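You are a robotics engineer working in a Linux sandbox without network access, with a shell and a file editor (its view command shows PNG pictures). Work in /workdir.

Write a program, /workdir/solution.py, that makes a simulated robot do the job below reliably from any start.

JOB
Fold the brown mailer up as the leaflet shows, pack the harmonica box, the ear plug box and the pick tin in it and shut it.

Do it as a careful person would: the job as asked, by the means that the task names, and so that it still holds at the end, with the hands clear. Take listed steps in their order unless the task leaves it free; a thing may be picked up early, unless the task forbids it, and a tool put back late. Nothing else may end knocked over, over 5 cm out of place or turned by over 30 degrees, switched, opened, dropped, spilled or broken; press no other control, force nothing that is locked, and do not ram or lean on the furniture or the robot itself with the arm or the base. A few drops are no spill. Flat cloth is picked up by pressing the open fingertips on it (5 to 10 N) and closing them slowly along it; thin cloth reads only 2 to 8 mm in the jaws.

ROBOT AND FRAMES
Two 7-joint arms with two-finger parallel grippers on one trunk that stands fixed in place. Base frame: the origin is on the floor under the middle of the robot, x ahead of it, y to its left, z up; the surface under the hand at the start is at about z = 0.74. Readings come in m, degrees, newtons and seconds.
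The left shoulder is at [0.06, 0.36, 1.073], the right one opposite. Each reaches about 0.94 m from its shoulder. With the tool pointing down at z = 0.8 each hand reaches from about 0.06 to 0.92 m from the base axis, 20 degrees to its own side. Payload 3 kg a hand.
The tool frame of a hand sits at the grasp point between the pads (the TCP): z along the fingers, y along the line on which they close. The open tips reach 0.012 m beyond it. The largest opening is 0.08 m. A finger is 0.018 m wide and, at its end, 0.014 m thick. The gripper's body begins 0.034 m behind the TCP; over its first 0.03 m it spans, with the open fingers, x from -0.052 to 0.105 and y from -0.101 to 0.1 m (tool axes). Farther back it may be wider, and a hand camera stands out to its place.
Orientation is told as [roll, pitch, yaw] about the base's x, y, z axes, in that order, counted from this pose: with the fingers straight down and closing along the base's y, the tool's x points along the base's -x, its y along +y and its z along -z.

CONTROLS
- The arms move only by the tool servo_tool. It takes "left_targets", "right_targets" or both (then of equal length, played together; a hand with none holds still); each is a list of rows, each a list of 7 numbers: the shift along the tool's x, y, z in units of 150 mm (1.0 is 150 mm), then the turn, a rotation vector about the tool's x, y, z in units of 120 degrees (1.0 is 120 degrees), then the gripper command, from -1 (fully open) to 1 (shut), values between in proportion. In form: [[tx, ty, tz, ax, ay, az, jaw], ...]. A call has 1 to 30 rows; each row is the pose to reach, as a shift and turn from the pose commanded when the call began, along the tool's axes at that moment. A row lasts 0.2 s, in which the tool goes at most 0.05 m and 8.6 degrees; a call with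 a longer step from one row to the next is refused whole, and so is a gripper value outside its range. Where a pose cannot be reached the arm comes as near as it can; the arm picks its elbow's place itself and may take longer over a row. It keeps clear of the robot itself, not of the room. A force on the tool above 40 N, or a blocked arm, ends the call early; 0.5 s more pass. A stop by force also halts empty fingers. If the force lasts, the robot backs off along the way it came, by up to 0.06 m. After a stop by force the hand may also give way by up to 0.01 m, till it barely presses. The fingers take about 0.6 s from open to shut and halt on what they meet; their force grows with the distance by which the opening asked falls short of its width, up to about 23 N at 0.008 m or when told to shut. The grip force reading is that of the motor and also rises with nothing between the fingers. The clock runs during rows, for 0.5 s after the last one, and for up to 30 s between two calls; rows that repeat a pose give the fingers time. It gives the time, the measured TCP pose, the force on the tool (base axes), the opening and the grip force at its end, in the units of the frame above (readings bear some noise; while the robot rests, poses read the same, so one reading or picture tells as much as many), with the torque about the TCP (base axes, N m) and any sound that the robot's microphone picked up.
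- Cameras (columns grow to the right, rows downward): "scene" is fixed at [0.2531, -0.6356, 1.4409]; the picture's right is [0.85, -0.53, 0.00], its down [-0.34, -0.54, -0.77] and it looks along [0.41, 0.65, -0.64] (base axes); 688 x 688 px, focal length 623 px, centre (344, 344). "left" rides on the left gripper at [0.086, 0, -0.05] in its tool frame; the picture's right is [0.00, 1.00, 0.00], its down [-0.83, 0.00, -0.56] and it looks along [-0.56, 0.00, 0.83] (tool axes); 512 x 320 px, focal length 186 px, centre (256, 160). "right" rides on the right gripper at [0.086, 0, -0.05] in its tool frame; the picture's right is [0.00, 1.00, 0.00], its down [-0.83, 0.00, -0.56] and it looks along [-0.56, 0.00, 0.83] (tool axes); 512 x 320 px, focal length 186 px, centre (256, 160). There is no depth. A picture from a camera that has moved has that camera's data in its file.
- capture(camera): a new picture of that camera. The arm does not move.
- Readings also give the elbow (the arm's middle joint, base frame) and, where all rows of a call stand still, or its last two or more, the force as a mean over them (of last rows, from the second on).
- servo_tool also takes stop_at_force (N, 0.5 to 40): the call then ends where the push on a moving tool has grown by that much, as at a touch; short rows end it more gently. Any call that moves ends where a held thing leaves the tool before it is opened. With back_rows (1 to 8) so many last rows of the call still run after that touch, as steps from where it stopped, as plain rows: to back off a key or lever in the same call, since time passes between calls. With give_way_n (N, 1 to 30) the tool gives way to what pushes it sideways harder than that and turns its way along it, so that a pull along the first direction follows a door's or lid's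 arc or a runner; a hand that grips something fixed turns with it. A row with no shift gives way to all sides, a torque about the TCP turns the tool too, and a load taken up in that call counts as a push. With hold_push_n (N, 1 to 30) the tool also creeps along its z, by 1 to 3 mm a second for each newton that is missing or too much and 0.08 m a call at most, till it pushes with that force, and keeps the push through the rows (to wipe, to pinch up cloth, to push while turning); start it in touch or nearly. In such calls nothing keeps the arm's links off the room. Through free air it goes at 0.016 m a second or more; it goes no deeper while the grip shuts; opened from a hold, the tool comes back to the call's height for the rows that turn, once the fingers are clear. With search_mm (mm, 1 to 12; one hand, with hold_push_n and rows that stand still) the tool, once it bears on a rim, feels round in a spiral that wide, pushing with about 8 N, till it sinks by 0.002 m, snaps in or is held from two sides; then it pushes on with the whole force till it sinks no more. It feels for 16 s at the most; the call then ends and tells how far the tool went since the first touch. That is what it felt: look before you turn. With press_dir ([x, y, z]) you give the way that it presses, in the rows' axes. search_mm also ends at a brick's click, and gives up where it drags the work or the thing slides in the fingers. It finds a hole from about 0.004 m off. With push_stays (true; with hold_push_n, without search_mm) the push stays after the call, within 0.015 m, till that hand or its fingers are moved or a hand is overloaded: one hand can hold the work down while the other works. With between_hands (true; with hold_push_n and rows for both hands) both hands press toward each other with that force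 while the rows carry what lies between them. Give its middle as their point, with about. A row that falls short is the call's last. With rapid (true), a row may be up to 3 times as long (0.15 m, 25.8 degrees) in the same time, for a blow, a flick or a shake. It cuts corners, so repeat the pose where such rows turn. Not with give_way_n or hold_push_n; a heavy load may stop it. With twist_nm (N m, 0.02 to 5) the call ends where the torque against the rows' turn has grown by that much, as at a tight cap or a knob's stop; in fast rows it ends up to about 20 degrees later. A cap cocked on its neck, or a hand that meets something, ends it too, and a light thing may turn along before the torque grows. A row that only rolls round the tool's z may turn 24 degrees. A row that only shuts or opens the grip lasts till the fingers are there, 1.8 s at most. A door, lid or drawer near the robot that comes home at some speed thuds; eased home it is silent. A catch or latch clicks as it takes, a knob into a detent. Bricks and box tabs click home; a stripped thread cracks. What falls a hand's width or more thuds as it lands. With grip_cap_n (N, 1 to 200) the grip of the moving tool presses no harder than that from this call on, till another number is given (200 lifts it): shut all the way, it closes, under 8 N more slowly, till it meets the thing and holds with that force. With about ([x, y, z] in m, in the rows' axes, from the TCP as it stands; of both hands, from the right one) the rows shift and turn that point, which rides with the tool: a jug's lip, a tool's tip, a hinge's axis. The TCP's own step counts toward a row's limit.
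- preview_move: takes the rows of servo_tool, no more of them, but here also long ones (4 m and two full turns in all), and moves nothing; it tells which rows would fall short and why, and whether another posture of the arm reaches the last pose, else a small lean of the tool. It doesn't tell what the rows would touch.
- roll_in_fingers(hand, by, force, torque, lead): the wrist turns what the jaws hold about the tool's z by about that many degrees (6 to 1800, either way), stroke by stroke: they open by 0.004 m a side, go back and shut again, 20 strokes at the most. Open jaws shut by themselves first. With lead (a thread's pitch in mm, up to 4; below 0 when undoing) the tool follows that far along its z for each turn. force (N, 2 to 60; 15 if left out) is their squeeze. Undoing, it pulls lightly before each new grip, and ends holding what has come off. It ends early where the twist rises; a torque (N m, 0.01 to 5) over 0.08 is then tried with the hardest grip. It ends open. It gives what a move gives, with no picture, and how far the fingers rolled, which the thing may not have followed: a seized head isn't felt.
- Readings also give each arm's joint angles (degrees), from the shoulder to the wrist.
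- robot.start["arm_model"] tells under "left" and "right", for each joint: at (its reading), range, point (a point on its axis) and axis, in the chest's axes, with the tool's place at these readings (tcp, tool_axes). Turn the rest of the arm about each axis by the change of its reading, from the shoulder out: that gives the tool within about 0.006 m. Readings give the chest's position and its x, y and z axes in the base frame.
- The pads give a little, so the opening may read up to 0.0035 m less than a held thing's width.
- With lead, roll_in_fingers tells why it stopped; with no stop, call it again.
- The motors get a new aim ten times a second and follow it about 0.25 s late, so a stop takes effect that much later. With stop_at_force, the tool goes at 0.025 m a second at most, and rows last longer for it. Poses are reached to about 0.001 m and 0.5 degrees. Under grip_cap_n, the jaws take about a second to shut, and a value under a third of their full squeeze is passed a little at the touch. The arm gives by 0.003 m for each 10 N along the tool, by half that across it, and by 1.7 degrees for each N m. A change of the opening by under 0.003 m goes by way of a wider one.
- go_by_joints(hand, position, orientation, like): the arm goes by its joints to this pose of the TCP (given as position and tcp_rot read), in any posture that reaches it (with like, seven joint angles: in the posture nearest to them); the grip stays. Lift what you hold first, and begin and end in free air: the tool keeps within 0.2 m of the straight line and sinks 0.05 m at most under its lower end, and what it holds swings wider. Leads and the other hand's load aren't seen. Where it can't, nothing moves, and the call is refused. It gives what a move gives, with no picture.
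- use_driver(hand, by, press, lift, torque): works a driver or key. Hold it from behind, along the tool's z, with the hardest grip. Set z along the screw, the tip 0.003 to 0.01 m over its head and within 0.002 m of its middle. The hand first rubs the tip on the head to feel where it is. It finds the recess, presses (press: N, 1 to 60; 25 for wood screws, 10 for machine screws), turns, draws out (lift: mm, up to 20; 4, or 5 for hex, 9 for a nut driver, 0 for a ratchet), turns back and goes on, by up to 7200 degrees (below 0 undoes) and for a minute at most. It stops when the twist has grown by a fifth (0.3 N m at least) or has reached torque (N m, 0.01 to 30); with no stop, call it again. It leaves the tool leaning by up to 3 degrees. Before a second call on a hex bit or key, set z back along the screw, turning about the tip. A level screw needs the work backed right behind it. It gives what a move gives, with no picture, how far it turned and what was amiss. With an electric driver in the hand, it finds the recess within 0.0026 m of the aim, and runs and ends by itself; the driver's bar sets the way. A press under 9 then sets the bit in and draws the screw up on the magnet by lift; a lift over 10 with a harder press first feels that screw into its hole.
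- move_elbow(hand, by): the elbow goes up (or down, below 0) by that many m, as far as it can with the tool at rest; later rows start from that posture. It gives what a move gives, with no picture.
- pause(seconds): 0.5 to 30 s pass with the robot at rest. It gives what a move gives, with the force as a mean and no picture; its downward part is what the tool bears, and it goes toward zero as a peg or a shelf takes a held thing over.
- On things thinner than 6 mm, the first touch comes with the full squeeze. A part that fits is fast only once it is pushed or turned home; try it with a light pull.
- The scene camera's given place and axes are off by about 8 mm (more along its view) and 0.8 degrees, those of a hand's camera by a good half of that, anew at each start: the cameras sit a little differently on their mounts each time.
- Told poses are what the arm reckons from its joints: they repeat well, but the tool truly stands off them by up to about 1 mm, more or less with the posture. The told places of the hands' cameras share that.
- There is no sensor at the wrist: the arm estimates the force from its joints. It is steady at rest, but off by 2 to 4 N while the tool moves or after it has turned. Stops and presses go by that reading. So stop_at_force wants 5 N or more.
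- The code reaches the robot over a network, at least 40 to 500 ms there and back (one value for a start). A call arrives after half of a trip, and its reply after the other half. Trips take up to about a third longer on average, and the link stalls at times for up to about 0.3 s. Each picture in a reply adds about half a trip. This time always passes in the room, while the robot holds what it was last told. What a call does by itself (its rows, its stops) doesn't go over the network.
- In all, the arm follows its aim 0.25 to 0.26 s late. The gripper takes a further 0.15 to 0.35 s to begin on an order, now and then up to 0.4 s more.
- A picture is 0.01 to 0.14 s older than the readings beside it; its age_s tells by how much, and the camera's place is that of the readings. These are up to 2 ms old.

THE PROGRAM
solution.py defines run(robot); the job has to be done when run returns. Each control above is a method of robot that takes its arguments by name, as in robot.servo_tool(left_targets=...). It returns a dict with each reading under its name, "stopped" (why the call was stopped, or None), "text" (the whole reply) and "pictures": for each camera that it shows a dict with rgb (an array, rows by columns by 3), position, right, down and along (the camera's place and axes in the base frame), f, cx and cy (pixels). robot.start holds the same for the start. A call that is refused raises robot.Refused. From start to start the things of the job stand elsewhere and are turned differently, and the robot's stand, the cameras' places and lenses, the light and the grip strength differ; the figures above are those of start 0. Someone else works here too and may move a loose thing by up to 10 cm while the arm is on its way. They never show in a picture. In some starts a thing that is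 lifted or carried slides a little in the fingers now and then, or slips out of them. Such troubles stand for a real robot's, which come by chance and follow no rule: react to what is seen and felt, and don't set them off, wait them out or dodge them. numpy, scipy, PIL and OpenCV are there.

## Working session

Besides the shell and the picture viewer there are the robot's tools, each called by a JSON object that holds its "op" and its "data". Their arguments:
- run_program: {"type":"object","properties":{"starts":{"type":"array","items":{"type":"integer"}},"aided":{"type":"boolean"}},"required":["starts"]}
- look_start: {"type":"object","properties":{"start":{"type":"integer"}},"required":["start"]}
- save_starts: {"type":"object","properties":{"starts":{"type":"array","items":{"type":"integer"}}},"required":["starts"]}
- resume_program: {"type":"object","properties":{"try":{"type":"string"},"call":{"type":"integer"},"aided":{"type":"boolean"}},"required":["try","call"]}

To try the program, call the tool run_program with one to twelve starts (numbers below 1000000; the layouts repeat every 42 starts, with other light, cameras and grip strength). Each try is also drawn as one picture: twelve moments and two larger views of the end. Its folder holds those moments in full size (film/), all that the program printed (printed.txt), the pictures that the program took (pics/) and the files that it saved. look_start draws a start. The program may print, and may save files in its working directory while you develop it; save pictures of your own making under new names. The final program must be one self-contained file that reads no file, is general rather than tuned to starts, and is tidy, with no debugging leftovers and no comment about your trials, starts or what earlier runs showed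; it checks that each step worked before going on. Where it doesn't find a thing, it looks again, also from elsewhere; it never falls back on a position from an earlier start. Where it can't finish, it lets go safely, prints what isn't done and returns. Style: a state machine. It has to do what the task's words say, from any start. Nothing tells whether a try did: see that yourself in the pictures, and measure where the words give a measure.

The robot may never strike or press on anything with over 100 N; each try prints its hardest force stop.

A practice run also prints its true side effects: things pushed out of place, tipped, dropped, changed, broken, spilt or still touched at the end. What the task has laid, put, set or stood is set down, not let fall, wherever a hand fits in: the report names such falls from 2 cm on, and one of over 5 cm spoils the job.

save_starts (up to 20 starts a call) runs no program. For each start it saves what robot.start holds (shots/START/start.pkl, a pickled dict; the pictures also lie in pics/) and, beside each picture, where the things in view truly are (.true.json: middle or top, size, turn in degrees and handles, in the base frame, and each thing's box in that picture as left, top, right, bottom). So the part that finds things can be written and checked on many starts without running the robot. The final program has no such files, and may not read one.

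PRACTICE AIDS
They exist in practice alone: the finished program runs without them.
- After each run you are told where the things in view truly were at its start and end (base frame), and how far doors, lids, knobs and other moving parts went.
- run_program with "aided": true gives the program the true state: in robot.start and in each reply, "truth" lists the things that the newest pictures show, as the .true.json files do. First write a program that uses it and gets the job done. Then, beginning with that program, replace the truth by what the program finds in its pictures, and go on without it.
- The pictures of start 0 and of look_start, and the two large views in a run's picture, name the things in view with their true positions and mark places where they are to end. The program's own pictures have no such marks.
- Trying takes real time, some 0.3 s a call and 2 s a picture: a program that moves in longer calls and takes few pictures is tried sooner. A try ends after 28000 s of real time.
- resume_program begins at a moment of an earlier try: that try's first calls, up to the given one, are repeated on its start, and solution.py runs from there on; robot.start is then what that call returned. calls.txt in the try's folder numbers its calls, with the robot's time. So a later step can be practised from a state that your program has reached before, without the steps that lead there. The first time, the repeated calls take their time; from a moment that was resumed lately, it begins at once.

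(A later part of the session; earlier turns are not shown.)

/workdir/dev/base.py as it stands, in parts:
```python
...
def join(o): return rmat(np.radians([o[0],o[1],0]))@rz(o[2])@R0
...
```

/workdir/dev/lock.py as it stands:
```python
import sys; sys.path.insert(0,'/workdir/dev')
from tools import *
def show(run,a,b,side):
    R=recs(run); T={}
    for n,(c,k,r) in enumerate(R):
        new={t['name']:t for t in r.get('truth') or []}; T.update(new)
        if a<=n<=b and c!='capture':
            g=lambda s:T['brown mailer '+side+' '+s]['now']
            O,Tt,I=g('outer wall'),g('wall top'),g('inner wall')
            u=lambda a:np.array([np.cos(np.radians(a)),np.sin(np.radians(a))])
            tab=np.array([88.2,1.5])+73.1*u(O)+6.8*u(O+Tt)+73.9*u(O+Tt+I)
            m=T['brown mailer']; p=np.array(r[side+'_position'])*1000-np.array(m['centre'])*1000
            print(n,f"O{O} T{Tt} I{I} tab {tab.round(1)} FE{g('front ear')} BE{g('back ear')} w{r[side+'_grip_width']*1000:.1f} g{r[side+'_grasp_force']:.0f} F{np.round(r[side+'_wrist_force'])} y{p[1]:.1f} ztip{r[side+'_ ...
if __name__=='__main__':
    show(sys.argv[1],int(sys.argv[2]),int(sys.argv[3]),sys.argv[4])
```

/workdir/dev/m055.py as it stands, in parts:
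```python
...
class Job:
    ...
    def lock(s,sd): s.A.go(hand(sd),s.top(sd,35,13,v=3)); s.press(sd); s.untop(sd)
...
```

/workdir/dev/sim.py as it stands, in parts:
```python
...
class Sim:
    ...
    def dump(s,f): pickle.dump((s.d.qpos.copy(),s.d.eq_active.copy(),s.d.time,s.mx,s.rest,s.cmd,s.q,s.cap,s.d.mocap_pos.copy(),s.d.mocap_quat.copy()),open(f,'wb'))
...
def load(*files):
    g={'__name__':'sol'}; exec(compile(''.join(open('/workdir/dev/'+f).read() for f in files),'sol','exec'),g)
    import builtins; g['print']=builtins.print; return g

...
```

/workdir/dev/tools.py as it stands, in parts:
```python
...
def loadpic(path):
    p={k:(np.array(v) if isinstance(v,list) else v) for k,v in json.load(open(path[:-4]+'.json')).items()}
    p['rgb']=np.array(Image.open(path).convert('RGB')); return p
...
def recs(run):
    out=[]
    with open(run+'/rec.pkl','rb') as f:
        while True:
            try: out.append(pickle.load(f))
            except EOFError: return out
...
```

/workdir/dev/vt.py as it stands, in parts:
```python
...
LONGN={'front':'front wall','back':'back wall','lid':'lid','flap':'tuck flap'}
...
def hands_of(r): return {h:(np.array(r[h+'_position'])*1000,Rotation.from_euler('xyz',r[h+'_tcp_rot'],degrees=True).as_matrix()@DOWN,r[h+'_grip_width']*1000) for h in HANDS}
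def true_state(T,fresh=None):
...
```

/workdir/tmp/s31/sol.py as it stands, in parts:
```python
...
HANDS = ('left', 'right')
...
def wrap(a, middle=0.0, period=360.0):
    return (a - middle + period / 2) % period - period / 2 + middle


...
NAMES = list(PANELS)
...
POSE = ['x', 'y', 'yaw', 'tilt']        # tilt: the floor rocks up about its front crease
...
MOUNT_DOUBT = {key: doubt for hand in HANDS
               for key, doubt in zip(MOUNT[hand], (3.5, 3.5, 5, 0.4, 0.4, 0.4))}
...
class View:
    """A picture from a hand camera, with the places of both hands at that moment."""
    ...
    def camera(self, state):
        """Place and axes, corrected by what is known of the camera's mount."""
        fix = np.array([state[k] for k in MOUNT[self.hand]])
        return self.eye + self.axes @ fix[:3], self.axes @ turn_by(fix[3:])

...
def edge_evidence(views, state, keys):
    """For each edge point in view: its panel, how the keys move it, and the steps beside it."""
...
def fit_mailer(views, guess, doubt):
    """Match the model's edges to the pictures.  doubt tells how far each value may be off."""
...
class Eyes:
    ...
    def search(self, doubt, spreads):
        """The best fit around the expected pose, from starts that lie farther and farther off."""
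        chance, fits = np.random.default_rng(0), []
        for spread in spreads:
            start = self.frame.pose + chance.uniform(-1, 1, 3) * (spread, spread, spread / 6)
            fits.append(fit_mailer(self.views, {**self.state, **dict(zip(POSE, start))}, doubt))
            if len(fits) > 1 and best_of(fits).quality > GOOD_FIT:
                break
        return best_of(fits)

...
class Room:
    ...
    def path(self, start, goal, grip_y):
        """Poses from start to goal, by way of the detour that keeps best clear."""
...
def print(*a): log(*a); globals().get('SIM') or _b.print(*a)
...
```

```bash
cd /workdir
ls runs/056_start51/pics | head -20; ls runs/056_start51/pics | wc -l; cat dev/vt.py; grep -hE 'loc|meas|survey|thing|^--' runs/056_start51/log.txt | cut -c1-120 | tr -s ' ' | paste -sd'|' | fold -w 4000
```

```text
000_left.json
000_left.png
000_right.json
000_right.png
000_scene.json
000_scene.png
005_left.json
005_left.png
006_right.json
006_right.png
009_left.json
009_left.png
010_right.json
010_right.png
013_left.json
013_left.png
019_left.json
019_left.png
020_right.json
020_right.png
184
import sys,os,time; sys.path.insert(0,'/workdir/dev')
os.environ['OPENBLAS_NUM_THREADS']='1'
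from tools import *
import tools
np.set_printoptions(precision=2,suppress=True,linewidth=200)
def src(upto='z'): return ''.join(open(f).read() for f in sorted(glob.glob('/workdir/src/*.py')) if os.path.basename(f)[0]<=upto)
exec(compile(src(os.environ.get('UPTO','d')),'sol','exec'))
LONGN={'front':'front wall','back':'back wall','lid':'lid','flap':'tuck flap'}
for h in HANDS: LONGN.update({h+' front ear':h+' front ear',h+' back ear':h+' back ear',h+' wing':h+' lid wing',h+' outer':h+' outer wall',h+' top':h+' wall top',h+' inner':h+' inner wall'})
def zero(): return {k:0. for k in POSE+NAMES[1:]+MOUNT['left']+MOUNT['right']}
def hands_of(r): return {h:(np.array(r[h+'_position'])*1000,Rotation.from_euler('xyz',r[h+'_tcp_rot'],degrees=True).as_matrix()@DOWN,r[h+'_grip_width']*1000) for h in HANDS}
def true_state(T,fresh=None):
    s=zero(); m=T['brown mailer']; s.update(x=m['centre'][0]*1000,y=m['centre'][1]*1000,yaw=wrap(m['yaw']+90),tilt=m['tilt'])
    for k,n in LONGN.items():
        if 'brown mailer '+n in T: s[k]=T['brown mailer '+n]['now']
    P=[];Q=[]
    for k,n in LONGN.items():
        t=(fresh or T).get('brown mailer '+n)
        if t:
            z=dict(s,x=0,y=0,yaw=0); R,sh=BLANK.frames(z); i=NAMES.index(k); p=R[i]@[*np.mean(PANELS[k].crease,0),0]+sh[i]
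            if 'ear' not in k and 'wing' not in k and p[2]<750: P.append(complex(*p[:2])); Q.append(complex(*t['pivot'][:2])*1000)
    if len(P)>2:
        P,Q=np.array(P+[0]),np.array(Q+[complex(s['x'],s['y'])]); r=((Q-Q.mean())*(P-P.mean()).conj()).sum(); r/=abs(r); c=Q.mean()-r*P.mean(); s.update(x=c.real,y=c.imag,yaw=np.degrees(np.angle(r)))
    return s
def groups(run):
    """[(call, [views], truth dict, fresh truth)] for each bunch of captures"""
    run=glob.glob('/workdir/runs/'+run+'*')[0]; R=recs(run); fs=[f for f in sorted(glob.glob(run+'/pics/*.png')) if not os.path.basename(f).startswith('000')]
    caps=[i for i,(n,k,r) in enumerate(R) if n=='capture']; fs=fs[len(fs)-len(caps):]; F=dict(zip(caps,fs)); last={}; T={}; out=[]
    for i,(n,k,r) in enumerate(R):
        last.update(r); T.update({t['name']:t for t in r.get('truth') or []})
        if n!='capture': continue
        if not out or R[i-1][0]!='capture': out.append([i,[],None,{}])
        out[-1][2]=dict(T); out[-1][3].update({t['name']:t for t in r.get('truth') or []})
        if k['camera']!='scene': v=View(k['camera'],loadpic(F[i]),hands_of(last)); v.file=F[i]; out[-1][1].append(v)
    return out
def overlay(v,st,z=1.9):
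    im=cv2.resize(np.clip((v.rgb/255.)**.8*280,0,255).astype('u1'),None,fx=z,fy=z,interpolation=cv2.INTER_CUBIC)
    P,al,sharp=BLANK.edges(st); seen=sharp&v.shows(st,P); seen[seen]=~BLANK.hides(st,v.camera(st)[0],P[seen])
    if not seen.any(): return im
    px=v.project(st,P[seen]); t=v.project(st,(P+al)[seen])-px; t/=np.linalg.norm(t,axis=1,keepdims=True); o,w=v.steps_near(px,t); b=(w*np.exp(-.5*(o/1.2)**2)).max(1)
    for p,k in zip(px,b): cv2.circle(im,tuple(np.round(((p+.5)*z-.5)*16).astype(int)),14,(0,255,0) if k>.35 else (255,0,255),-1,cv2.LINE_AA,4)
    return im
def mount_doubt(*hs): return MOUNT_DOUBT
def sup(f): a=np.concatenate(list(f.support.values())); return f'{a.mean():.2f}/{len(a)}'
def start_views(s):
    st=start(s); return [View(h,st['pictures'][h],hands_of(st)) for h in HANDS]
-- 0 survey #0| survey 571.2 159.4 27.0 true 570.0 158.0 27.0 corner [444. 420.] {'e': '528 -105 51', 'p': '761 -33 17', 'h': '652 -13|-- 1 make room at the front edge #10|-- 2 pry up the front wall #10| loc #16 q=0.56/410 v2 0.2s moved -0 0 -0 err 0.8 1.7 -0.2| loc #22 q=0.51/359 v2 0.2s moved 2 1 1 err -0.5 2.0 0.5| meas FW=11 (32/49) true 11|-- 3 fold the front wall #22| loc #28 q=0.53/488 v2 0.2s moved 2 1 1 err 0.0 2.3 0.5| meas FW=67 (72/127) true 67|-- 4 turn the blank to the robot #28|-- 5 slide the blank into place #28| loc #30 q=0.52/488 v2 0.2s moved -0 -0 -0 err -0.0 3.2 0.5| meas FW=67 (73/127) true 67| loc #37 q=0.40/829 v2 1.1s moved 1 -2 0 err 1.5 0.8 0.3|-- 6 crease the back wall #37| loc #47 q=0.41/911 v2 1.2s moved -2 2 0 err -0.9 0.4 0.4| meas BW=28 (19/84) true 27|-- 7 raise the back wall #47| loc #54 q=0.36/502 v2 0.8s moved -14 -8 0 err -4.9 -0.1 1.4| loc #59 q=0.52/692 v2 0.3s moved 5 2 -1 err 0.4 1.5 0.1| meas BW=74 (31/55) true 74|-- 8 set the back wall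 #59| loc #66 q=0.50/346 v2 0.2s moved -2 -2 0 err 1.5 -1.3 0.6| meas BW=92 (13/19) true 90|-- 9 fold the right front ear #66| loc #69 q=0.47/522 v2 0.3s moved 0 0 -0 err 0.8 -1.2 0.5| meas FW=63 (76/120) true 63| loc #75 q=0.53/630 v2 0.3s moved 1 2 0 err 1.2 1.0 -0.1| loc #81 q=0.40/578 v2 0.9s moved 3 2 1 err 1.7 0.8 0.6| meas RFE=93 (30/54) true 89|-- 10 fold the right back ear #81| 10.3 #84 t=219 l3 R0 BW=86 RBE=100 | 537 251 1 0 NOTE stopped in row 16 (right hand): the held thing left the tool| loc #89 q=0.46/717 v2 0.3s moved -1 -8 -1 err 0.1 -6.1 -0.2| meas RBE=81 (31/93) true 145|-- 11 fold the left front ear #89| loc #92 q=0.48/767 v2 0.3s moved 1 0 -0 err 1.7 1.3 -0.1| meas FW=86 (47/92) true 86| loc #98 q=0.41/621 v2 0.9s moved 1 -4 0 err 1.7 -2.3 0.2| loc #104 q=0.33/529 v2 0.9s moved 2 -0 -0 err 1.1 -1.5 -0.2| meas LFE=89 (36/52) true 90|-- 12 fold the left back ear #104| loc #111 q=0.41/679 v2 1.1s moved 1 -1 -0 err 1.2 -1.4 0.6| meas LBE=87 (35/72) true 149|-- 13 straighten the back wall #111| loc #117 q=0.42/633 v2 1.0s moved -0 4 0 err 1.1 1.6 -0.4| meas BW=91 (19/41) true 90|-- 14 roll in the left wall #117| loc #128 q=0.36/643 v2 1.0s moved -3 0 0 err 1.4 1.0 -0.0| meas LO=89 (31/70) true 85|-- 15 roll in the right wall #137| loc #141 q=0.47/493 v2 0.2s moved 1 -2 0 err 2.1 -0.8 0.1| meas FW=87 (19/40) true 87| loc #154 q=0.43/504 v2 0.3s moved 4 -0 -0 err 3.2 -3.2 -0.1| meas RO=84 (40/74) true 84| 15.15 #156 t=402 l3 R21 RI=65 | 540 247 0 0 NOTE stopped in row 16 (right hand): the held thing left the tool|-- 16 fold the right wing #165| loc #169 q=0.40/510 v2 0.9s moved 1 -2 0 err 4.1 -3.8 0.3| loc #176 q=0.49/311 v2 0.2s moved -2 4 0 err 1.4 -0.9 0.7| meas RW=84 (15/72) true 92|-- 17 fold the left wing #176| loc #180 q=0.55/450 v2 0.2s moved -0 4 -0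 err 1.0 3.4 0.5| meas FW=87 (54/97) true 87| loc #186 q=0.52/521 v2 0.3s moved 1 -1 0 err 1.5 1.4 0.6| loc #193 q=0.49/387 v2 0.2s moved 2 -1 -1 err 1.6 1.7 0.1| meas LW=93 (39/64) true 95|-- 18 open the lid #193| loc #202 q=0.51/693 v2 0.3s moved -1 -1 0 err 1.4 0.1 0.2| meas LID=-68 (6/39) true -73|-- 19 turn the box #202| loc #205 q=0.49/602 v2 0.3s moved 4 -1 1 err 1.3 -1.2 0.5|-- 20 pack the ear plug box #208| thing ear plug box 528 -107 50 true 527 -108 749 51 0| thing ear plug box 531 -107 51 true 527 -108 749 51 0| thing ear plug box 531 -108 51 true 527 -108 749 51 0| loc #220 q=0.55/881 v2 0.3s moved 0 3 -0 err 1.6 1.4 0.3| thing ear plug box 539 203 86 true 537 201 857 85 0| thing ear plug box 539 207 84 true 538 205 752 85 0|-- 21 pack the pick tin #224| thing pick tin 757 -36 20 true 755 -39 748 -159 0| thing pick tin 762 -40 20 true 755 -39 748 -159 0| thing pick tin 764 -39 20 true 755 -39 748 -159 0| loc #236 q=0.57/877 v2 0.4s moved 0 -0 -0 err 1.8 1.2 0.3| thing pick tin 588 202 84 true 586 194 857 -96 0| thing pick tin 587 198 85 true 586 195 751 -95 0|-- 22 pack the harmonica box #240| thing harmonica box 652 -134 2 true 650 -136 751 -178 0| thing harmonica box 655 -
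139 3 true 650 -136 751 -178 0| thing harmonica box 654 -139 2 true 650 -136 751 -178 0| loc #252 q=0.55/768 v2 0.3s moved 1 -4 0 err 2.5 -3.0 0.3| thing harmonica box 557 192 175 true 555 196 853 175 0| thing harmonica box 560 188 176 true 557 191 772 175 0|-- 23 bring the lid over #256| loc #262 q=0.45/798 v2 0.3s moved -1 -2 -0 err 1.2 -4.2 0.3| loc #269 q=0.47/332 v2 0.8s moved -3 -3 -0 err -1.1 -3.2 -0.2| meas LID=47 (1/18) true 42|-- 24 tuck the flap in #269| loc #274 q=0.43/447 v2 0.3s moved -2 -5 0 err -1.3 -3.7 -0.0| meas TF=100 (38/162) true 103|-- 25 press the lid shut #274| loc #281 q=0.43/671 v2 0.5s moved -1 1 1 err -0.0 -2.7 0.5| meas FW=90 (65/175) true 90| loc #283 q=0.43/672 v2 0.3s moved 0 -0 -0 err -0.0 -2.8 0.5| meas LID=93 (16/76) true 92
```

```bash
cd /workdir && cat > dev/vc.py <<'E'
# offline vision cases from vis.pkl
import os; os.environ.setdefault('UPTO','i')
from vt import *
from functools import lru_cache
def stream(p):
    out=[]
    with open(p,'rb') as f:
        while True:
            try: out.append(pickle.load(f))
            except EOFError: return out
class Run:
    def __init__(s,name):
        s.name=name; s.dir=glob.glob('/workdir/runs/'+name)[0]; s.R=recs(s.dir); s.cases=stream(s.dir+'/vis.pkl')
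        fs=[f for f in sorted(glob.glob(s.dir+'/pics/*.png')) if not os.path.basename(f).startswith('000')]
        s.caps=[i for i,(n,k,r) in enumerate(s.R) if n=='capture']; s.F=dict(zip(s.caps,fs[len(fs)-len(s.caps):])); s._v={}
        s.read=[]; last={}; s.T=[]; T={}
        for n,k,r in s.R: last={**last,**r}; s.read.append(last); T={**T,**{t['name']:t for t in r.get('truth') or []}}; s.T.append(T)
    def view(s,n):
        if n not in s._v: v=View(s.R[n][1]['camera'],loadpic(s.F[n]),hands_of(s.read[n])); v.n=n; s._v[n]=v
        return s._v[n]
    def views(s,c): return [s.view(n) for n,_,_ in c['views']]
    def true(s,ns):
        fresh={}
        for n in ns: fresh.update({t['name']:t for t in s.R[n][2].get('truth') or []})
        st=true_state(s.T[max(ns)],fresh); st['yaw']=wrap(st['yaw'],60)
        stale=[k for k,l in LONGN.items() if 'brown mailer '+l not in fresh]
        return st,stale
    def locs(s): return [c for c in s.cases if c['kind']=='loc']
RUNS=['056_start45','056_start47','056_start48','056_start51','056_start68','056_start73']
E
cat > tmp/t1.py <<'E'
from vc import *
r=Run('056_start51')
for c in r.locs():
    ns=[v[0] for v in c['views']]; st,stale=r.true(ns)
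    print(c['i'],ns,np.array([st[k] for k in POSE]),np.array([c['after'][k]-st[k] for k in POSE[:3]]),' '.join(f"{k}:{c['after'][k]:.0f}/{st[k]:.0f}{'?'*(k in stale)}" for k in NAMES[1:] if abs(c['after'][k]-st[k])>3.5).replace('right ','R').replace('left ','L').replace(' ear','E'))
print({k:round(v,1) for k,v in c['after'].items() if 'cam' in k})
print(r.T[100]['brown mailer'],r.T[100]['brown mailer front wall'])
E
PYTHONPATH=dev python3 tmp/t1.py
```

```text
Traceback (most recent call last):
  File "/workdir/tmp/t1.py", line 1, in <module>
    from vc import *
  File "/workdir/dev/vc.py", line 3, in <module>
    from vt import *
  File "/workdir/dev/vt.py", line 3, in <module>
    from tools import *
  File "/workdir/dev/tools.py", line 1, in <module>
    import pickle,json,glob,numpy as np,cv2
ModuleNotFoundError: No module named 'cv2'
```

```bash
cd /workdir && echo $PYTHONPATH; cat > dev/py <<'E'
#!/bin/sh
cd /workdir; PYTHONPATH=$PYTHONPATH:/workdir/dev OPENBLAS_NUM_THREADS=1 exec python3 -B "$@"
E
chmod +x dev/py; dev/py tmp/t1.py
```

```text
2 [15, 16] [570.37 158.01  26.7    0.  ] [0.41 1.72 0.12] 
2 [21, 22] [572.47 159.41  27.33   0.  ] [0.05 1.57 0.17] 
3 [27, 28] [574.03 159.59  28.13   0.  ] [0.01 2.67 0.42] 
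5 [29, 30] [574.02 159.45  28.12   0.  ] [-0.02  2.76  0.42] 
5 [36, 37] [543.67 251.22  -0.19   0.  ] [1.8  0.62 0.44] 
6 [46, 47] [543.67 252.78  -0.19   0.  ] [-0.58  0.59  0.54] 
7 [53, 54] [534.05 245.12  -1.37   2.  ] [-4.92 -0.22  1.8 ] back:36/40
7 [58, 59] [533.74 245.35  -1.19   0.  ] [0.63 1.18 0.31] lid:0/10?
8 [65, 66] [531.11 245.6   -0.36   0.  ] [ 1.41 -0.87 -0.06] front:55/63 LbackE:-35/-18 RbackE:-35/-18
9 [68, 69] [531.73 245.65  -0.52   0.  ] [ 1.07 -0.82  0.05] LbackE:-35/-18? RbackE:-35/-18
9 [74, 75] [532.92 246.41  -0.33   0.  ] [1.26 0.61 0.2 ] back:92/88 LbackE:-35/-18 RbackE:-35/-18?
9 [80, 81] [535.14 248.     0.33   0.  ] [1.58 0.8  0.32] back:92/70 LbackE:-35/-18 RbackE:-35/-18
10 [88, 89] [536.   247.01   0.     0.  ] [ 0.06 -6.14 -0.23] back:82/77 LbackE:-35/-18 RbackE:89/145?
11 [91, 92] [535.03 246.57  -0.39   0.  ] [1.67 0.71 0.27] back:82/77 LbackE:-35/-18 RbackE:145/85
11 [97, 98] [536.24 246.05  -0.16   0.  ] [ 1.45 -2.38  0.37] back:82/78 LbackE:-35/-18? RbackE:145/85
11 [103, 104] [538.71 245.14  -0.49   0.  ] [ 1.44 -1.69  0.3 ] back:82/70 LbackE:-35/-18 RfrontE:93/89 RbackE:145/84
12 [110, 111] [540.   244.49  -0.69   0.  ] [ 1.18 -1.88  0.24] LbackE:88/149? RfrontE:93/89 RbackE:145/84
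13 [116, 117] [539.9  245.1   -0.61   0.  ] [1.24 1.52 0.23] RfrontE:93/89 RbackE:145/84
14 [127, 128] [537.2  246.    -0.25   0.  ] [1.17 0.97 0.24] back:91/86 LbackE:149/89 Ltop:0/8 Linner:0/6 RfrontE:93/89 RbackE:145/84
15 [140, 141] [536.99 246.1    0.24   0.  ] [ 2.15 -0.87 -0.12] back:91/86 Ltop:82/90 Linner:98/90 RfrontE:93/89 RbackE:145/84
15 [153, 154] [540.   247.64   0.66   0.  ] [ 3.2  -2.83 -0.77] back:91/86? Ltop:82/89 Linner:98/90 RfrontE:93/89 RbackE:145/84? Rtop:0/9 Rinner:0/6
16 [168, 169] [540.03 246.74  -0.04   3.  ] [ 4.09 -3.56  0.3 ] back:91/86? Ltop:82/89 Linner:98/90 Rtop:82/86 Rinner:98/93
16 [175, 176] [540.8  248.4    0.39   0.  ] [ 1.65 -1.3   0.35] back:91/86 Ltop:82/88 Linner:98/91 Rwing:85/92 Rtop:82/86 Rinner:98/93?
17 [179, 180] [540.89 248.2    0.35   0.  ] [1.11 3.2  0.1 ] back:91/86 Ltop:82/88 Linner:98/91 Rwing:84/92? Rtop:82/86? Rinner:98/93
17 [185, 186] [542.  249.    0.5   0. ] [1.46 1.42 0.07] back:91/86 Ltop:82/88 Linner:98/91 Rwing:84/92? Rtop:82/86 Rinner:98/93
17 [192, 193] [544.2  248.    -0.25   0.  ] [1.4  1.69 0.3 ] Ltop:82/88 Linner:98/91? Rwing:84/92 Rtop:82/86 Rinner:98/94
18 [201, 202] [543. 249.   0.   0.] [1.39 0.11 0.18] lid:-68/-73? flap:76/80? Ltop:82/88 Linner:98/92 Rwing:84/92? Rtop:82/86 Rinner:98/94
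19 [204, 205] [556.8  200.    84.79   0.  ] [ 1.53 -1.16  0.72] lid:-68/-73? flap:76/80? Ltop:82/88 Linner:98/92 Rwing:84/92? Rtop:82/86 Rinner:98/94
20 [219, 220] [556.71 199.99  84.77   0.  ] [1.93 1.37 0.53] flap:76/70? Ltop:82/88 Linner:98/92 Rwing:84/92 Rtop:82/86 Rinner:98/94?
21 [235, 236] [556.79 200.    84.79   0.  ] [2.03 1.17 0.5 ] flap:76/70? Ltop:82/88 Linner:98/92? Rwing:84/92 Rtop:82/86 Rinner:98/94
22 [251, 252] [556.79 200.    84.79   0.  ] [ 2.71 -2.95  0.52] flap:76/70? Ltop:82/88 Linner:98/92 Rwing:84/92 Rtop:82/86 Rinner:98/94
23 [261, 262] [556.78 199.12  85.15   0.  ] [ 1.4  -4.29  0.14] flap:76/70 Ltop:82/88 Linner:98/92? Rwing:84/92? Rtop:82/86 Rinner:98/94
23 [268, 269] [556.21 195.    84.79   0.  ] [-1.35 -3.23  0.05] back:86/91 lid:47/42 flap:76/70 Ltop:82/88 Linner:98/92 Rwing:84/92 Rinner:98/94?
24 [273, 274] [554.21 190.    84.79   0.  ] [-1.54 -3.66  0.18] back:86/91 Ltop:82/88 Linner:98/92 Rwing:84/92 Rinner:98/94?
25 [280, 281] [552. 190.  85.   0.] [-0.03 -2.68  0.54] lid:88/92 Ltop:82/87 Linner:98/92? Rwing:84/92 Rinner:98/94
25 [282, 283] [552. 190.  85.   0.] [-0.01 -2.78  0.5 ] Ltop:82/87 Linner:98/92? Rwing:84/92 Rinner:98/94
{'left camera x': np.float64(1.0), 'left camera y': np.float64(-0.4), 'left camera z': np.float64(-4.4), 'left camera rx': np.float64(-0.2), 'left camera ry': np.float64(0.4), 'left camera rz': np.float64(-0.3), 'right camera x': np.float64(-6.5), 'right camera y': np.float64(1.8), 'right camera z': np.float64(-2.1), 'right camera rx': np.float64(-0.1), 'right camera ry': np.float64(0.1), 'right camera rz': np.float64(0.7)}
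{'name': 'brown mailer', 'centre': [0.539, 0.245, 0.741], 'size': [0.176, 0.098, 0.003], 'yaw': -91.0, 'tilt': 0, 'foot_top_z': [0.74, 0.743]} {'name': 'brown mailer front wall', 'centre': [0.488, 0.245, 0.778], 'moves': 'turns', 'axis': [0.01, 1.0, 0.0], 'pivot': [0.49, 0.245, 0.741], 'now': 86.6, 'shut_open': [90.0, 0.0]}
```

```bash
cd /workdir && cat > tmp/t2.py <<'E'
from vc import *
import vt
EX={h:[f'{h} camera {k}' for k in ('f','k1','cx','cy')] for h in HANDS}
def project(self,state,points):
    eye,axes=self.camera(state); p=(points-eye)@axes; f,k,cx,cy=(state.get(k,0) for k in EX[self.hand])
    q=p[...,:2]/np.maximum(p[...,2:],1e-3); r2=np.minimum((q**2).sum(-1,keepdims=True),4)
    return self.middle+(cx,cy)+self.focal*(1+f/100)*q*(1+k/100*r2)
View.project=project
def oracle(r,cal,keys,sig,groups=None):
    cal=dict(cal); sig=np.array(sig)
    G=groups or [[v[0] for v in c['views']] for c in r.locs()]+[r.caps[:5]]
    for width in (3,2,1.2,.9,.8):
        N=np.diag(sig**-2.); b=-np.array([cal.get(k,0) for k in keys])/sig**2; sc=0; n=0; E=[]
        for ns in G:
            st,stale=r.true(ns); st={**st,**{k:0 for k in keys},**cal}
            panel,S,o,w=edge_evidence([r.view(i) for i in ns],st,keys); ok=~np.isin(panel,[NAMES.index(k) for k in stale]); E.append((S[ok],o[ok],w[ok]))
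        S,o,w=(np.concatenate(x) for x in zip(*E)); step=np.zeros(len(keys))
        for it in range(10):
            near=w*np.exp(-.5*(o-(S@step)[:,None])**2/width**2); wt=.15*near/(near.sum(1,keepdims=True)+.25)/width**2
            step=np.linalg.solve(N+(S.T*wt.sum(1))@S,b+S.T@(wt*o).sum(1))
        for k,d in zip(keys,step): cal[k]=cal.get(k,0)+d
    return cal,near.max(1).mean()
if __name__=='__main__':
  out={}
  for name in RUNS:
    r=Run(name); M=list(MOUNT_DOUBT); c0={k:r.locs()[0]['after'][k] for k in M}
    c1,q1=oracle(r,c0,M,list(MOUNT_DOUBT.values())); X=EX['left']+EX['right']
    c2,q2=oracle(r,c1,M+X,list(MOUNT_DOUBT.values())+[1,1,2,2]*2)
    print(name); print(' survey',np.array([c0[k] for k in M])); print(' oracle',np.array([c1[k] for k in M]),round(q1,3)); print(' extra ',np.array([c2[k] for k in M+X]),round(q2,3)); out[name]=c1
  pickle.dump(out,open('tmp/oracle.pkl','wb'))
E
time dev/py tmp/t2.py
```

```text
056_start45
 survey [ 0.01  1.31 12.59  0.03 -0.14  0.44  1.17  2.54 12.46 -0.52 -0.32  0.21]
 oracle [-0.41  0.84 12.37 -0.04 -0.13  0.54  2.85  0.73 11.22 -0.46 -0.58  0.23] 0.434
 extra  [-0.49  0.94 13.23  0.09 -0.28  0.55  2.91  0.59 10.92 -0.34 -0.53  0.26 -0.27 -0.23 -0.66 -0.46  0.24  0.04  0.23 -0.8 ] 0.438
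056_start47
 survey [-1.46 -0.07 -0.46 -0.42  0.25 -0.29  1.95  4.47  3.57 -0.05 -0.05 -0.09]
 oracle [-0.94 -0.24 -0.99 -0.46  0.18 -0.21  3.3   3.32  4.35 -0.33 -0.2   0.03] 0.469
 extra  [-0.94 -0.22 -0.74 -0.52  0.17 -0.21  3.22  3.33  4.43 -0.49 -0.45  0.06  0.09 -0.26 -0.06  0.22  0.18 -0.49 -0.97  0.62] 0.471
056_start48
 survey [ 5.07 -3.3  -1.06 -0.03 -0.13  0.06  0.64 -0.67  3.32  0.25  0.2   0.22]
 oracle [ 5.61 -2.95 -1.46  0.02 -0.17  0.24  2.26 -2.27  1.56  0.33 -0.16  0.37] 0.44
 extra  [ 5.58 -2.89 -1.11  0.07 -0.22  0.23  2.54 -1.93  2.24  0.02  0.39  0.23 -0.26  0.01 -0.16 -0.17 -0.31 -0.07  2.18  1.5 ] 0.446
056_start51
 survey [ 1.03 -0.43 -4.41 -0.24  0.35 -0.29 -6.54  1.77 -2.05 -0.1   0.07  0.68]
 oracle [ 0.02 -0.65 -5.54 -0.14  0.33 -0.1  -4.41 -0.78 -3.06 -0.15 -0.15  0.62] 0.383
 extra  [ 0.02 -0.66 -5.81 -0.05  0.36 -0.09 -4.33 -0.48 -2.32 -0.41  0.41  0.55  0.07  0.17  0.1  -0.32 -0.57 -0.7   2.12  1.63] 0.39
056_start68
 survey [ 1.05 -1.96 13.09  0.19 -0.09 -0.12  6.09  2.04 -5.12 -0.06 -0.17 -0.39]
 oracle [ 1.66 -1.97 12.85  0.19 -0.13 -0.24  6.05  1.58 -6.13 -0.16 -0.24 -0.41] 0.447
 extra  [ 1.76 -2.   12.26 -0.06  0.04 -0.24  5.99  1.48 -6.34 -0.1  -0.41 -0.32  0.28  0.05  0.76  0.94  0.36 -0.33 -0.67 -0.37] 0.452
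056_start73
 survey [-0.07 -5.02  3.4  -0.38 -0.23  0.88  2.08 -1.94  3.94  0.21  0.47 -0.06]
 oracle [-0.81 -4.98  2.98 -0.36 -0.11  0.83  3.76 -1.48  6.47  0.12  0.32  0.05] 0.436
 extra  [-0.68 -5.    3.19 -0.36 -0.09  0.84  3.78 -1.1   7.05 -0.02  0.25  0.06  0.3  -0.37  0.15 -0.11 -0.62 -0.28 -0.2   1.34] 0.439
real	0m40.470s
user	0m40.650s
sys	0m0.583s
```

```bash
cd /workdir && cat > tmp/t3.py <<'E'
from vc import *
OR=pickle.load(open('tmp/oracle.pkl','rb'))
rows={}
for name in RUNS:
    r=Run(name)
    for c in r.locs():
        ns=[v[0] for v in c['views']]; st,stale=r.true(ns); V=r.views(c)
        g={**st,**OR[name]}
        for k in stale:
            if 'ear' in k and g[k]>100: g[k]=86
        f=fit_mailer(V,g,dict(x=4,y=4,yaw=1.5))
        d=dict(x=4,y=4,yaw=1.5); d.update({k:3 for k in NAMES[1:] if abs(g[k])>4})
        f2=fit_mailer(V,g,d)
        e=[[s[k]-st[k] for k in POSE[:3]] for s in (c['after'] or st,f.state,f2.state)]
        rows.setdefault(c['i'],[]).append(np.r_[np.ravel(e),f.quality,f2.quality])
A=[]
for i,v in sorted(rows.items()): v=np.array(v); A+=list(v); print(i,len(v),np.round(np.sqrt((v**2).mean(0)),2))
A=np.array(A); print(np.sqrt((A**2).mean(0)),abs(A).max(0))
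E
time dev/py tmp/t3.py
```

```text
2 14 [1.18 1.43 0.27 0.68 0.81 0.18 0.71 0.77 0.19 0.55 0.55]
3 6 [1.3  2.13 0.34 0.44 0.84 0.13 0.52 0.88 0.18 0.57 0.58]
4 4 [1.15 0.35 0.1  0.45 0.43 0.11 0.33 0.61 0.15 0.55 0.56]
5 10 [1.35 1.82 0.4  0.33 0.97 0.13 0.54 1.03 0.13 0.53 0.53]
6 5 [1.5  1.22 0.55 0.99 0.64 0.22 0.34 0.68 0.27 0.48 0.51]
7 10 [2.   0.81 0.83 4.73 1.22 0.71 1.76 1.28 1.03 0.41 0.46]
8 5 [0.78 0.96 0.21 0.18 1.37 0.12 0.24 0.26 0.12 0.57 0.58]
9 15 [0.74 0.97 0.27 0.27 0.71 0.12 0.25 0.66 0.1  0.58 0.59]
10 5 [0.7  3.08 0.17 0.6  1.7  0.3  0.57 1.63 0.27 0.54 0.55]
11 15 [0.84 1.29 0.3  0.34 0.8  0.11 0.35 0.82 0.1  0.56 0.57]
12 6 [0.74 1.08 0.24 0.82 0.69 0.27 0.49 0.16 0.16 0.55 0.57]
13 5 [0.85 1.59 0.19 0.24 0.8  0.17 0.24 0.85 0.18 0.52 0.55]
14 5 [0.64 0.84 0.4  0.61 0.55 0.14 0.45 0.45 0.13 0.54 0.56]
15 9 [2.69 1.93 0.43 1.23 0.96 0.22 1.3  0.88 0.21 0.56 0.58]
16 2 [3.11 2.68 0.33 0.88 1.12 0.12 1.09 0.88 0.19 0.52 0.54]
17 3 [1.33 2.24 0.19 0.22 0.51 0.13 0.11 0.58 0.11 0.55 0.57]
18 1 [1.39 0.11 0.18 0.14 0.85 0.   0.23 0.91 0.   0.5  0.56]
19 1 [1.53 1.16 0.72 0.77 1.71 0.38 1.15 1.78 0.3  0.51 0.6 ]
20 1 [1.93 1.37 0.53 0.39 0.89 0.53 0.36 1.03 0.52 0.57 0.6 ]
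21 1 [2.03 1.17 0.5  0.18 1.04 0.51 0.25 1.22 0.48 0.58 0.61]
22 1 [2.71 2.95 0.52 0.8  1.14 0.38 0.86 1.6  0.43 0.55 0.59]
23 2 [1.38 3.79 0.1  0.73 1.16 0.11 0.72 1.79 0.17 0.47 0.53]
24 1 [1.54 3.66 0.18 1.24 1.11 0.47 0.5  1.71 0.09 0.47 0.53]
25 2 [0.02 2.73 0.52 1.16 0.05 0.46 1.04 1.11 0.57 0.53 0.57]
[1.4  1.65 0.39 1.45 0.93 0.27 0.76 0.92 0.34 0.54 0.56] [5.84 6.14 1.8  7.78 2.78 1.92 4.78 3.22 2.6  0.64 0.65]
real	0m31.006s
user	0m31.032s
sys	0m0.541s
```

```bash
cd /workdir && cat > tmp/t4.py <<'E'
from vc import *
from collections import defaultdict
D=defaultdict(lambda:defaultdict(list))
for name in RUNS:
    r=Run(name); cnt=Counter()
    for c in r.locs():
        ns=[v[0] for v in c['views']]; st,stale=r.true(ns); key=(c['i'],cnt[c['i']],str(list(c['expected'] or []))); cnt[c['i']]+=1
        for k in NAMES[1:]+['tilt']:
            if k not in stale: D[key][k].append(st[k])
        D[key]['move'].append(np.array([st[k]-c['before'][k] for k in POSE[:3]]))
last={}
for key in sorted(D):
    d=D[key]; o=''
    for k,v in d.items():
        if k=='move': continue
        m=(round(min(v)),round(max(v)))
        if max(abs(np.subtract(m,last.get(k,(0,0)))))>2: o+=f" {k}:{m[0]}..{m[1]}"; last[k]=m
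    mv=np.array(d['move']); print(*key,len(mv),'mv',mv.min(0).round().astype(int),mv.max(0).round().astype(int),o.replace('right ','R').replace('left ','L').replace(' ear','E'))
E
dev/py tmp/t4.py
```

```text
2 0 [] 6 mv [-1 -2  0] [1 0 0] 
2 1 ['front'] 6 mv [ 0 -3  0] [3 1 1]  front:0..11
2 2 [] 1 mv [1 0 0] [1 0 0]  front:0..0
2 3 ['front'] 1 mv [1 2 0] [1 2 0]  front:11..11
3 0 ['front'] 6 mv [ 0 -3 -1] [2 2 1]  front:66..68
4 0 ['front'] 2 mv [0 0 0] [1 0 0] 
4 1 [] 2 mv [1 0 0] [1 1 0] 
5 0 ['front'] 5 mv [-3 -3 -1] [1 0 0] 
5 1 [] 5 mv [ 0 -4 -1] [1 1 0] 
6 0 ['back'] 5 mv [-2 -2 -1] [1 1 0]  back:27..27
7 0 ['back', 'tilt'] 5 mv [-12  -8  -2] [-7 -6 -1]  back:39..40 tilt:2..3
7 1 ['back'] 5 mv [-37  -6  -2] [5 0 9]  back:61..74 flap:-6..0 tilt:0..0
8 0 ['back'] 5 mv [-4 -1  0] [-2  0  1]  front:62..64 back:90..90 LbackE:-20..-18 RbackE:-20..-18
9 0 ['front'] 5 mv [-1 -2  0] [0 1 0] 
9 1 [] 5 mv [ 0 -1  0] [2 2 0]  front:87..87 back:87..89
9 2 ['right front ear'] 5 mv [ 1 -1  0] [2 2 0]  back:70..71 RfrontE:81..89
10 0 ['right back ear'] 5 mv [-1 -3 -1] [0 1 0]  back:77..79 RfrontE:69..89 RbackE:82..82
11 0 ['front'] 5 mv [-1  0  0] [1 3 0]  RbackE:81..85
11 1 [] 5 mv [ 0 -2  0] [1 1 0] 
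11 2 ['left front ear'] 5 mv [ 0 -2 -1] [2 2 0]  back:70..71 LfrontE:86..90
12 0 ['left back ear'] 5 mv [-1 -2 -1] [2 1 0]  back:75..79 LbackE:-18..81
12 1 ['left back ear'] 1 mv [ 1 -1  0] [ 1 -1  0]  LfrontE:86..86 RfrontE:75..75 RbackE:81..81
13 0 ['back'] 5 mv [-1 -1  0] [0 2 0]  back:90..91 flap:0..0 LfrontE:86..90 LbackE:81..81 RfrontE:69..89 RbackE:81..84
14 0 ['left outer'] 5 mv [-4 -2  0] [-1  0  0]  front:90..90 back:84..86 LfrontE:89..90 LbackE:88..89 Louter:82..85 Ltop:8..11 Linner:6..8
15 0 ['front'] 4 mv [-1 -1  0] [1 1 0]  front:86..87 Louter:90..90 Ltop:84..90 Linner:90..96
15 1 ['right outer'] 4 mv [0 0 0] [1 2 1]  front:90..90 RbackE:84..89 Router:6..85 Rtop:7..9 Rinner:5..6
15 2 ['right outer'] 1 mv [-3 -2  0] [-3 -2  0]  Ltop:85..85 Linner:95..95 RfrontE:87..87 Router:60..60 Rtop:50..50 Rinner:11..11
16 0 [] 1 mv [-3  2  0] [-3  2  0]  Ltop:89..89 Linner:90..90 RbackE:89..89 Router:90..90 Rtop:86..86 Rinner:93..93 tilt:3..3
16 1 ['right wing'] 1 mv [-3  5  0] [-3  5  0]  front:87..87 Rwing:92..92 tilt:0..0
17 0 ['front'] 1 mv [-2  1  0] [-2  1  0] 
17 1 [] 1 mv [ 0 -2  0] [ 0 -2  0] 
17 2 ['left wing'] 1 mv [ 1 -2 -1] [ 1 -2 -1]  back:89..89 Lwing:95..95
18 0 ['lid'] 1 mv [-3 -1  0] [-3 -1  0]  back:83..83
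19 0 [] 1 mv [3 0 0] [3 0 0] 
20 0 [] 1 mv [-2  1 -1] [-2  1 -1]  lid:-68..-68
21 0 [] 1 mv [-2 -1 -1] [-2 -1 -1] 
22 0 [] 1 mv [-2 -1  0] [-2 -1  0] 
23 0 [] 1 mv [-3  2  0] [-3  2  0]  flap:70..70
23 1 ['lid'] 1 mv [-2  0  0] [-2  0  0]  back:91..91 lid:42..42
24 0 ['flap'] 1 mv [-1 -2  0] [-1 -2  0]  front:82..82 lid:60..60 flap:103..103
25 0 ['front'] 1 mv [-1  4  0] [-1  4  0]  front:90..90 lid:92..92 flap:88..88
25 1 ['lid'] 1 mv [ 0  3 -1] [ 0  3 -1] 
```

```bash
cd /workdir && sed -n '/-- 7 /,/-- 14 /p' runs/056_start48/log.txt | cut -c1-150; sed -n '/-- 15 /,$p' runs/056_start48/log.txt | cut -c1-150
```

```text
-- 7 raise the back wall #47
  7.1 #48 t=128 L0 r3 
  7.2 #49 t=133 L0 r3 FW=74 BW=38 | 491 160 -1 7
  7.3 #50 t=136 l0 R50 FW=68 | 488 157 -2 6
  7.4 #51 t=139 l0 R56  | 486 156 -2 4
  7.5 #52 t=142 l0 R56[-2 -2 23]  | 481 155 -1 3
  loc #54 q=0.34/478 v2 0.8s moved -8 -8 0 err 2.0 -0.0 2.0
  7.6 #55 t=149 L0 r56 BW=101 LID=4 TF=-6 | 446 149 10 0 NOTE stopped in row 21 (right hand): the force on the tool passed its limit at 40 N 
  7.7 #56 t=153 L0 R56[-1 -2 23] 
  7.8 #57 t=157 l0 r56[-1 -2 23] 
  7.9 #58 t=162 L0 r56[-2 -3 23] BW=61
  7.10 #61 t=166 L0 r56[-2 -3 22] LID=1
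  7.11 #63 t=169 L0 r56[-1 -2 23] 
  loc #63 q=0.52/1340 v3 10.4s moved -36 -6 9 err 1.2 -0.1 0.0
  meas BW=60 (53/106) true 61
-- 8 set the back wall #63
  8.1 #64 t=186 L0 r56[-2 -3 22] 
  8.2 #65 t=189 L0 r56[-1 -2 21] 
  8.3 #66 t=195 L0[8 8 23] r56[-2 -2 21] BW=145 LBE=-16 RBE=-16 | 445 149 10 0
  8.4 #67 t=203 l0[4 4 10] r56[-1 -2 22] FW=63 BW=152 LBE=-44 RBE=-44
  8.5 #68 t=209 L0 r56[-1 -3 22] BW=90 LBE=-20 RBE=-20
  loc #70 q=0.52/339 v2 0.2s moved -2 2 0 err 0.0 1.7 0.5
  meas BW=92 (22/29) true 90
-- 9 fold the right front ear #70
  9.1 #71 t=214 L0 r56[-1 -2 22] 
  loc #73 q=0.56/524 v2 0.2s moved 0 -0 0 err 0.0 1.7 0.5
  meas FW=62 (69/96) true 62
  9.2 #74 t=219 L50 r56[-0 -2 23] 
  9.3 #75 t=222 L3 r56[0 -1 22] FW=87
  9.4 #76 t=225 l3 R56  | 446 150 11 0
  9.5 #77 t=226 L3[-2 1 13] r56  | 447 150 11 0
  loc #79 q=0.52/600 v2 0.3s moved 1 0 1 err -0.6 0.9 0.0
  9.6 #80 t=230 l3[-1 1 13] R0  | 447 149 11 0
  9.7 #81 t=236 l3[0 2 10] R0 BW=72 RFE=138 | 449 152 12 0 NOTE right hand OOR: row 15 (row 15: the arm would meet the other arm; short by 0.007 m and
  9.8 #82 t=243 l3[0 2 10] r0 
  9.9 #83 t=246 l3[1 2 11] R0 RFE=81 | 448 151 11 0
  loc #85 q=0.42/572 v2 0.8s moved 2 2 0 err -0.0 1.4 0.5
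  meas RFE=85 (39/58) true 81
-- 10 fold the right back ear #85
  10.1 #86 t=256 l3[1 1 11] R80  | 448 150 11 0
  10.2 #87 t=259 l3[1 2 11] R80 
  10.3 #88 t=264 l3 R0 BW=84 RBE=97 | 449 154 12 0 NOTE stopped in row 16 (right hand): the held thing left the tool
  10.4 #89 t=267 L3[2 5 9] R0 BW=78 RBE=146 | 448 151 11 0
  10.5 #90 t=273 l3[2 4 9] r0 
  10.6 #91 t=276 l3[2 4 8] R0 RFE=69 | 447 150 10 0
  loc #93 q=0.48/719 v2 0.3s moved -1 -3 -1 err -0.5 -0.6 0.5
  meas RBE=85 (33/99) true 145
  RESCUE angle
-- 11 fold the left front ear #93
  11.1 #94 t=285 l3[2 3 8] R0 RBE=84
  loc #96 q=0.46/756 v2 0.3s moved -1 2 0 err -1.1 1.2 0.9
  meas FW=87 (62/92) true 86
  11.2 #97 t=290 l3[0 3 9] R50 
  11.3 #98 t=293 l3[2 3 9] R3  | 447 150 11 0
  11.4 #99 t=297 L50 r3  | 446 150 11 0
  11.5 #100 t=298 l50 R3[-3 -2 10] 
  loc #102 q=0.44/598 v2 0.3s moved 1 -2 0 err 0.5 -1.1 0.3
  11.6 #103 t=302 L0 r3[-4 -2 12] 
  11.7 #104 t=306 L0 r3[-1 -2 9] BW=72 LFE=151 | 448 148 11 0
  11.8 #105 t=313 l0 r3[-1 -2 9]  | 448 149 11 0
  11.9 #106 t=316 L0 r3[1 -4 9] LFE=89
  loc #108 q=0.36/571 v2 0.9s moved 2 1 -0 err -0.0 1.2 -0.1
  meas LFE=91 (41/56) true 89
-- 12 fold the left back ear #108
  12.1 #109 t=327 L80 r3[1 -2 8] 
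  12.2 #110 t=330 L80 r3[0 -3 9] 
  12.3 #111 t=335 L0 r3[0 -4 10] BW=77 LBE=141 | 450 147 10 0
  12.4 #112 t=341 l0 r3[-0 -4 10] 
  12.5 #113 t=345 L0 r3[0 -3 9]  | 450 148 10 0
  loc #115 q=0.44/702 v2 0.3s moved 2 -1 -1 err 0.0 0.8 0.3
  meas LBE=83 (22/62) true 140
  RESCUE angle
-- 13 straighten the back wall #115
  13.1 #116 t=351 L0 r3[-1 -1 10] 
  13.2 #117 t=354 L0 r3[-1 -4 10] BW=91 | 449 148 10 0
  13.3 #118 t=358 L0 r3[1 -4 9] 
  13.4 #119 t=361 L0 r3[0 -4 9] 
  loc #121 q=0.42/585 v2 0.2s moved -1 1 0 err 0.5 2.1 0.6
  meas BW=91 (15/30) true 91
-- 14 roll in the left wall #121
-- 15 roll in the right wall #141
  15.1 #142 t=416 l30 R3[-1 -4 10]  | 448 149 11 1
  15.2 #143 t=419 L30 r3[0 -3 8] FW=87 | 448 150 11 0
  loc #145 q=0.46/462 v2 0.3s moved 0 1 0 err -0.0 0.3 0.2
  meas FW=87 (52/88) true 86
  15.3 #146 t=424 L50 r3[-1 -1 11] 
  15.4 #147 t=428 L3 r3[1 0 8]  | 448 149 11 0
  15.5 #148 t=432 l3 R50  | 449 150 11 0
  15.6 #149 t=433 L3[0 -1 16] r50 
  15.7 #150 t=437 l3[1 -0 16] R50 
  15.8 #151 t=440 l3[0 -0 15] R0 
  15.9 #152 t=442 L3 r0  | 447 154 11 16
  15.10 #153 t=444 l3 R0 RT=-1 | 447 156 11 15
  15.11 #154 t=447 L3[2 0 15] r0 RO=14 RT=12 RI=11 | 449 151 11 0
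  15.12 #155 t=451 l3[1 -0 17] R34 RO=6 | 449 150 11 0
  15.13 #156 t=453 L3[-0 -0 18] r34 FW=89
  loc #158 q=0.41/444 v2 0.8s moved 4 4 0 err 3.0 3.8 0.6
  meas RO=5 (31/47) true 6
  AGAIN roll in the right wall False
-- 15 roll in the right wall #158
  15.14 #159 t=457 L3[1 -1 18] r34  | 449 150 11 3
  15.15 #160 t=459 L3[1 -0 16] r34  | 449 150 11 2
  15.16 #161 t=461 l3[2 -1 15] R34  | 449 150 11 1
  15.17 #162 t=463 l3[1 -0 16] R0 RT=22 RI=2
  15.18 #163 t=466 L3 r0 FW=86 | 447 155 11 15
  15.19 #164 t=468 l3 R0 RO=-2 RT=55 RI=13 | 445 162 11 8
  15.20 #165 t=470 L3[-1 4 16] r0 RT=33 RI=5 | 448 152 12 0
  15.21 #166 t=475 l3[-1 4 16] R34 RFE=85 RO=60 RT=50 RI=11 | 449 152 11 0
  15.22 #167 t=476 L3[-2 3 17] r34 FW=90
  loc #169 q=0.41/450 v2 0.7s moved -0 1 0 err 2.6 3.4 0.6
  meas RO=90 (24/69) true 60
  RESCUE angle
  AGAIN roll in the right wall False
Stopped at "roll in the right wall": it did not work in 2 tries.
Not done: roll in the right wall, fold the right wing, fold the left wing, open the lid, turn the box, pack the ear plug box, pack the pick tin, pack 
  15.23 #170 t=483 L50 r34  | 448 157 11 0
  15.24 #171 t=487 L60 r34 RFE=82 RO=30 RT=26 RI=3 | 438 238 10 0
  15.25 #172 t=491 l60 R44 
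END FW=89 BW=85 LID=0 TF=-6 LFE=89 LBE=89 LW=-1 LO=90 LT=85 LI=95 RFE=82 RBE=84 RW=-1 RO=30 RT=26 RI=3
```

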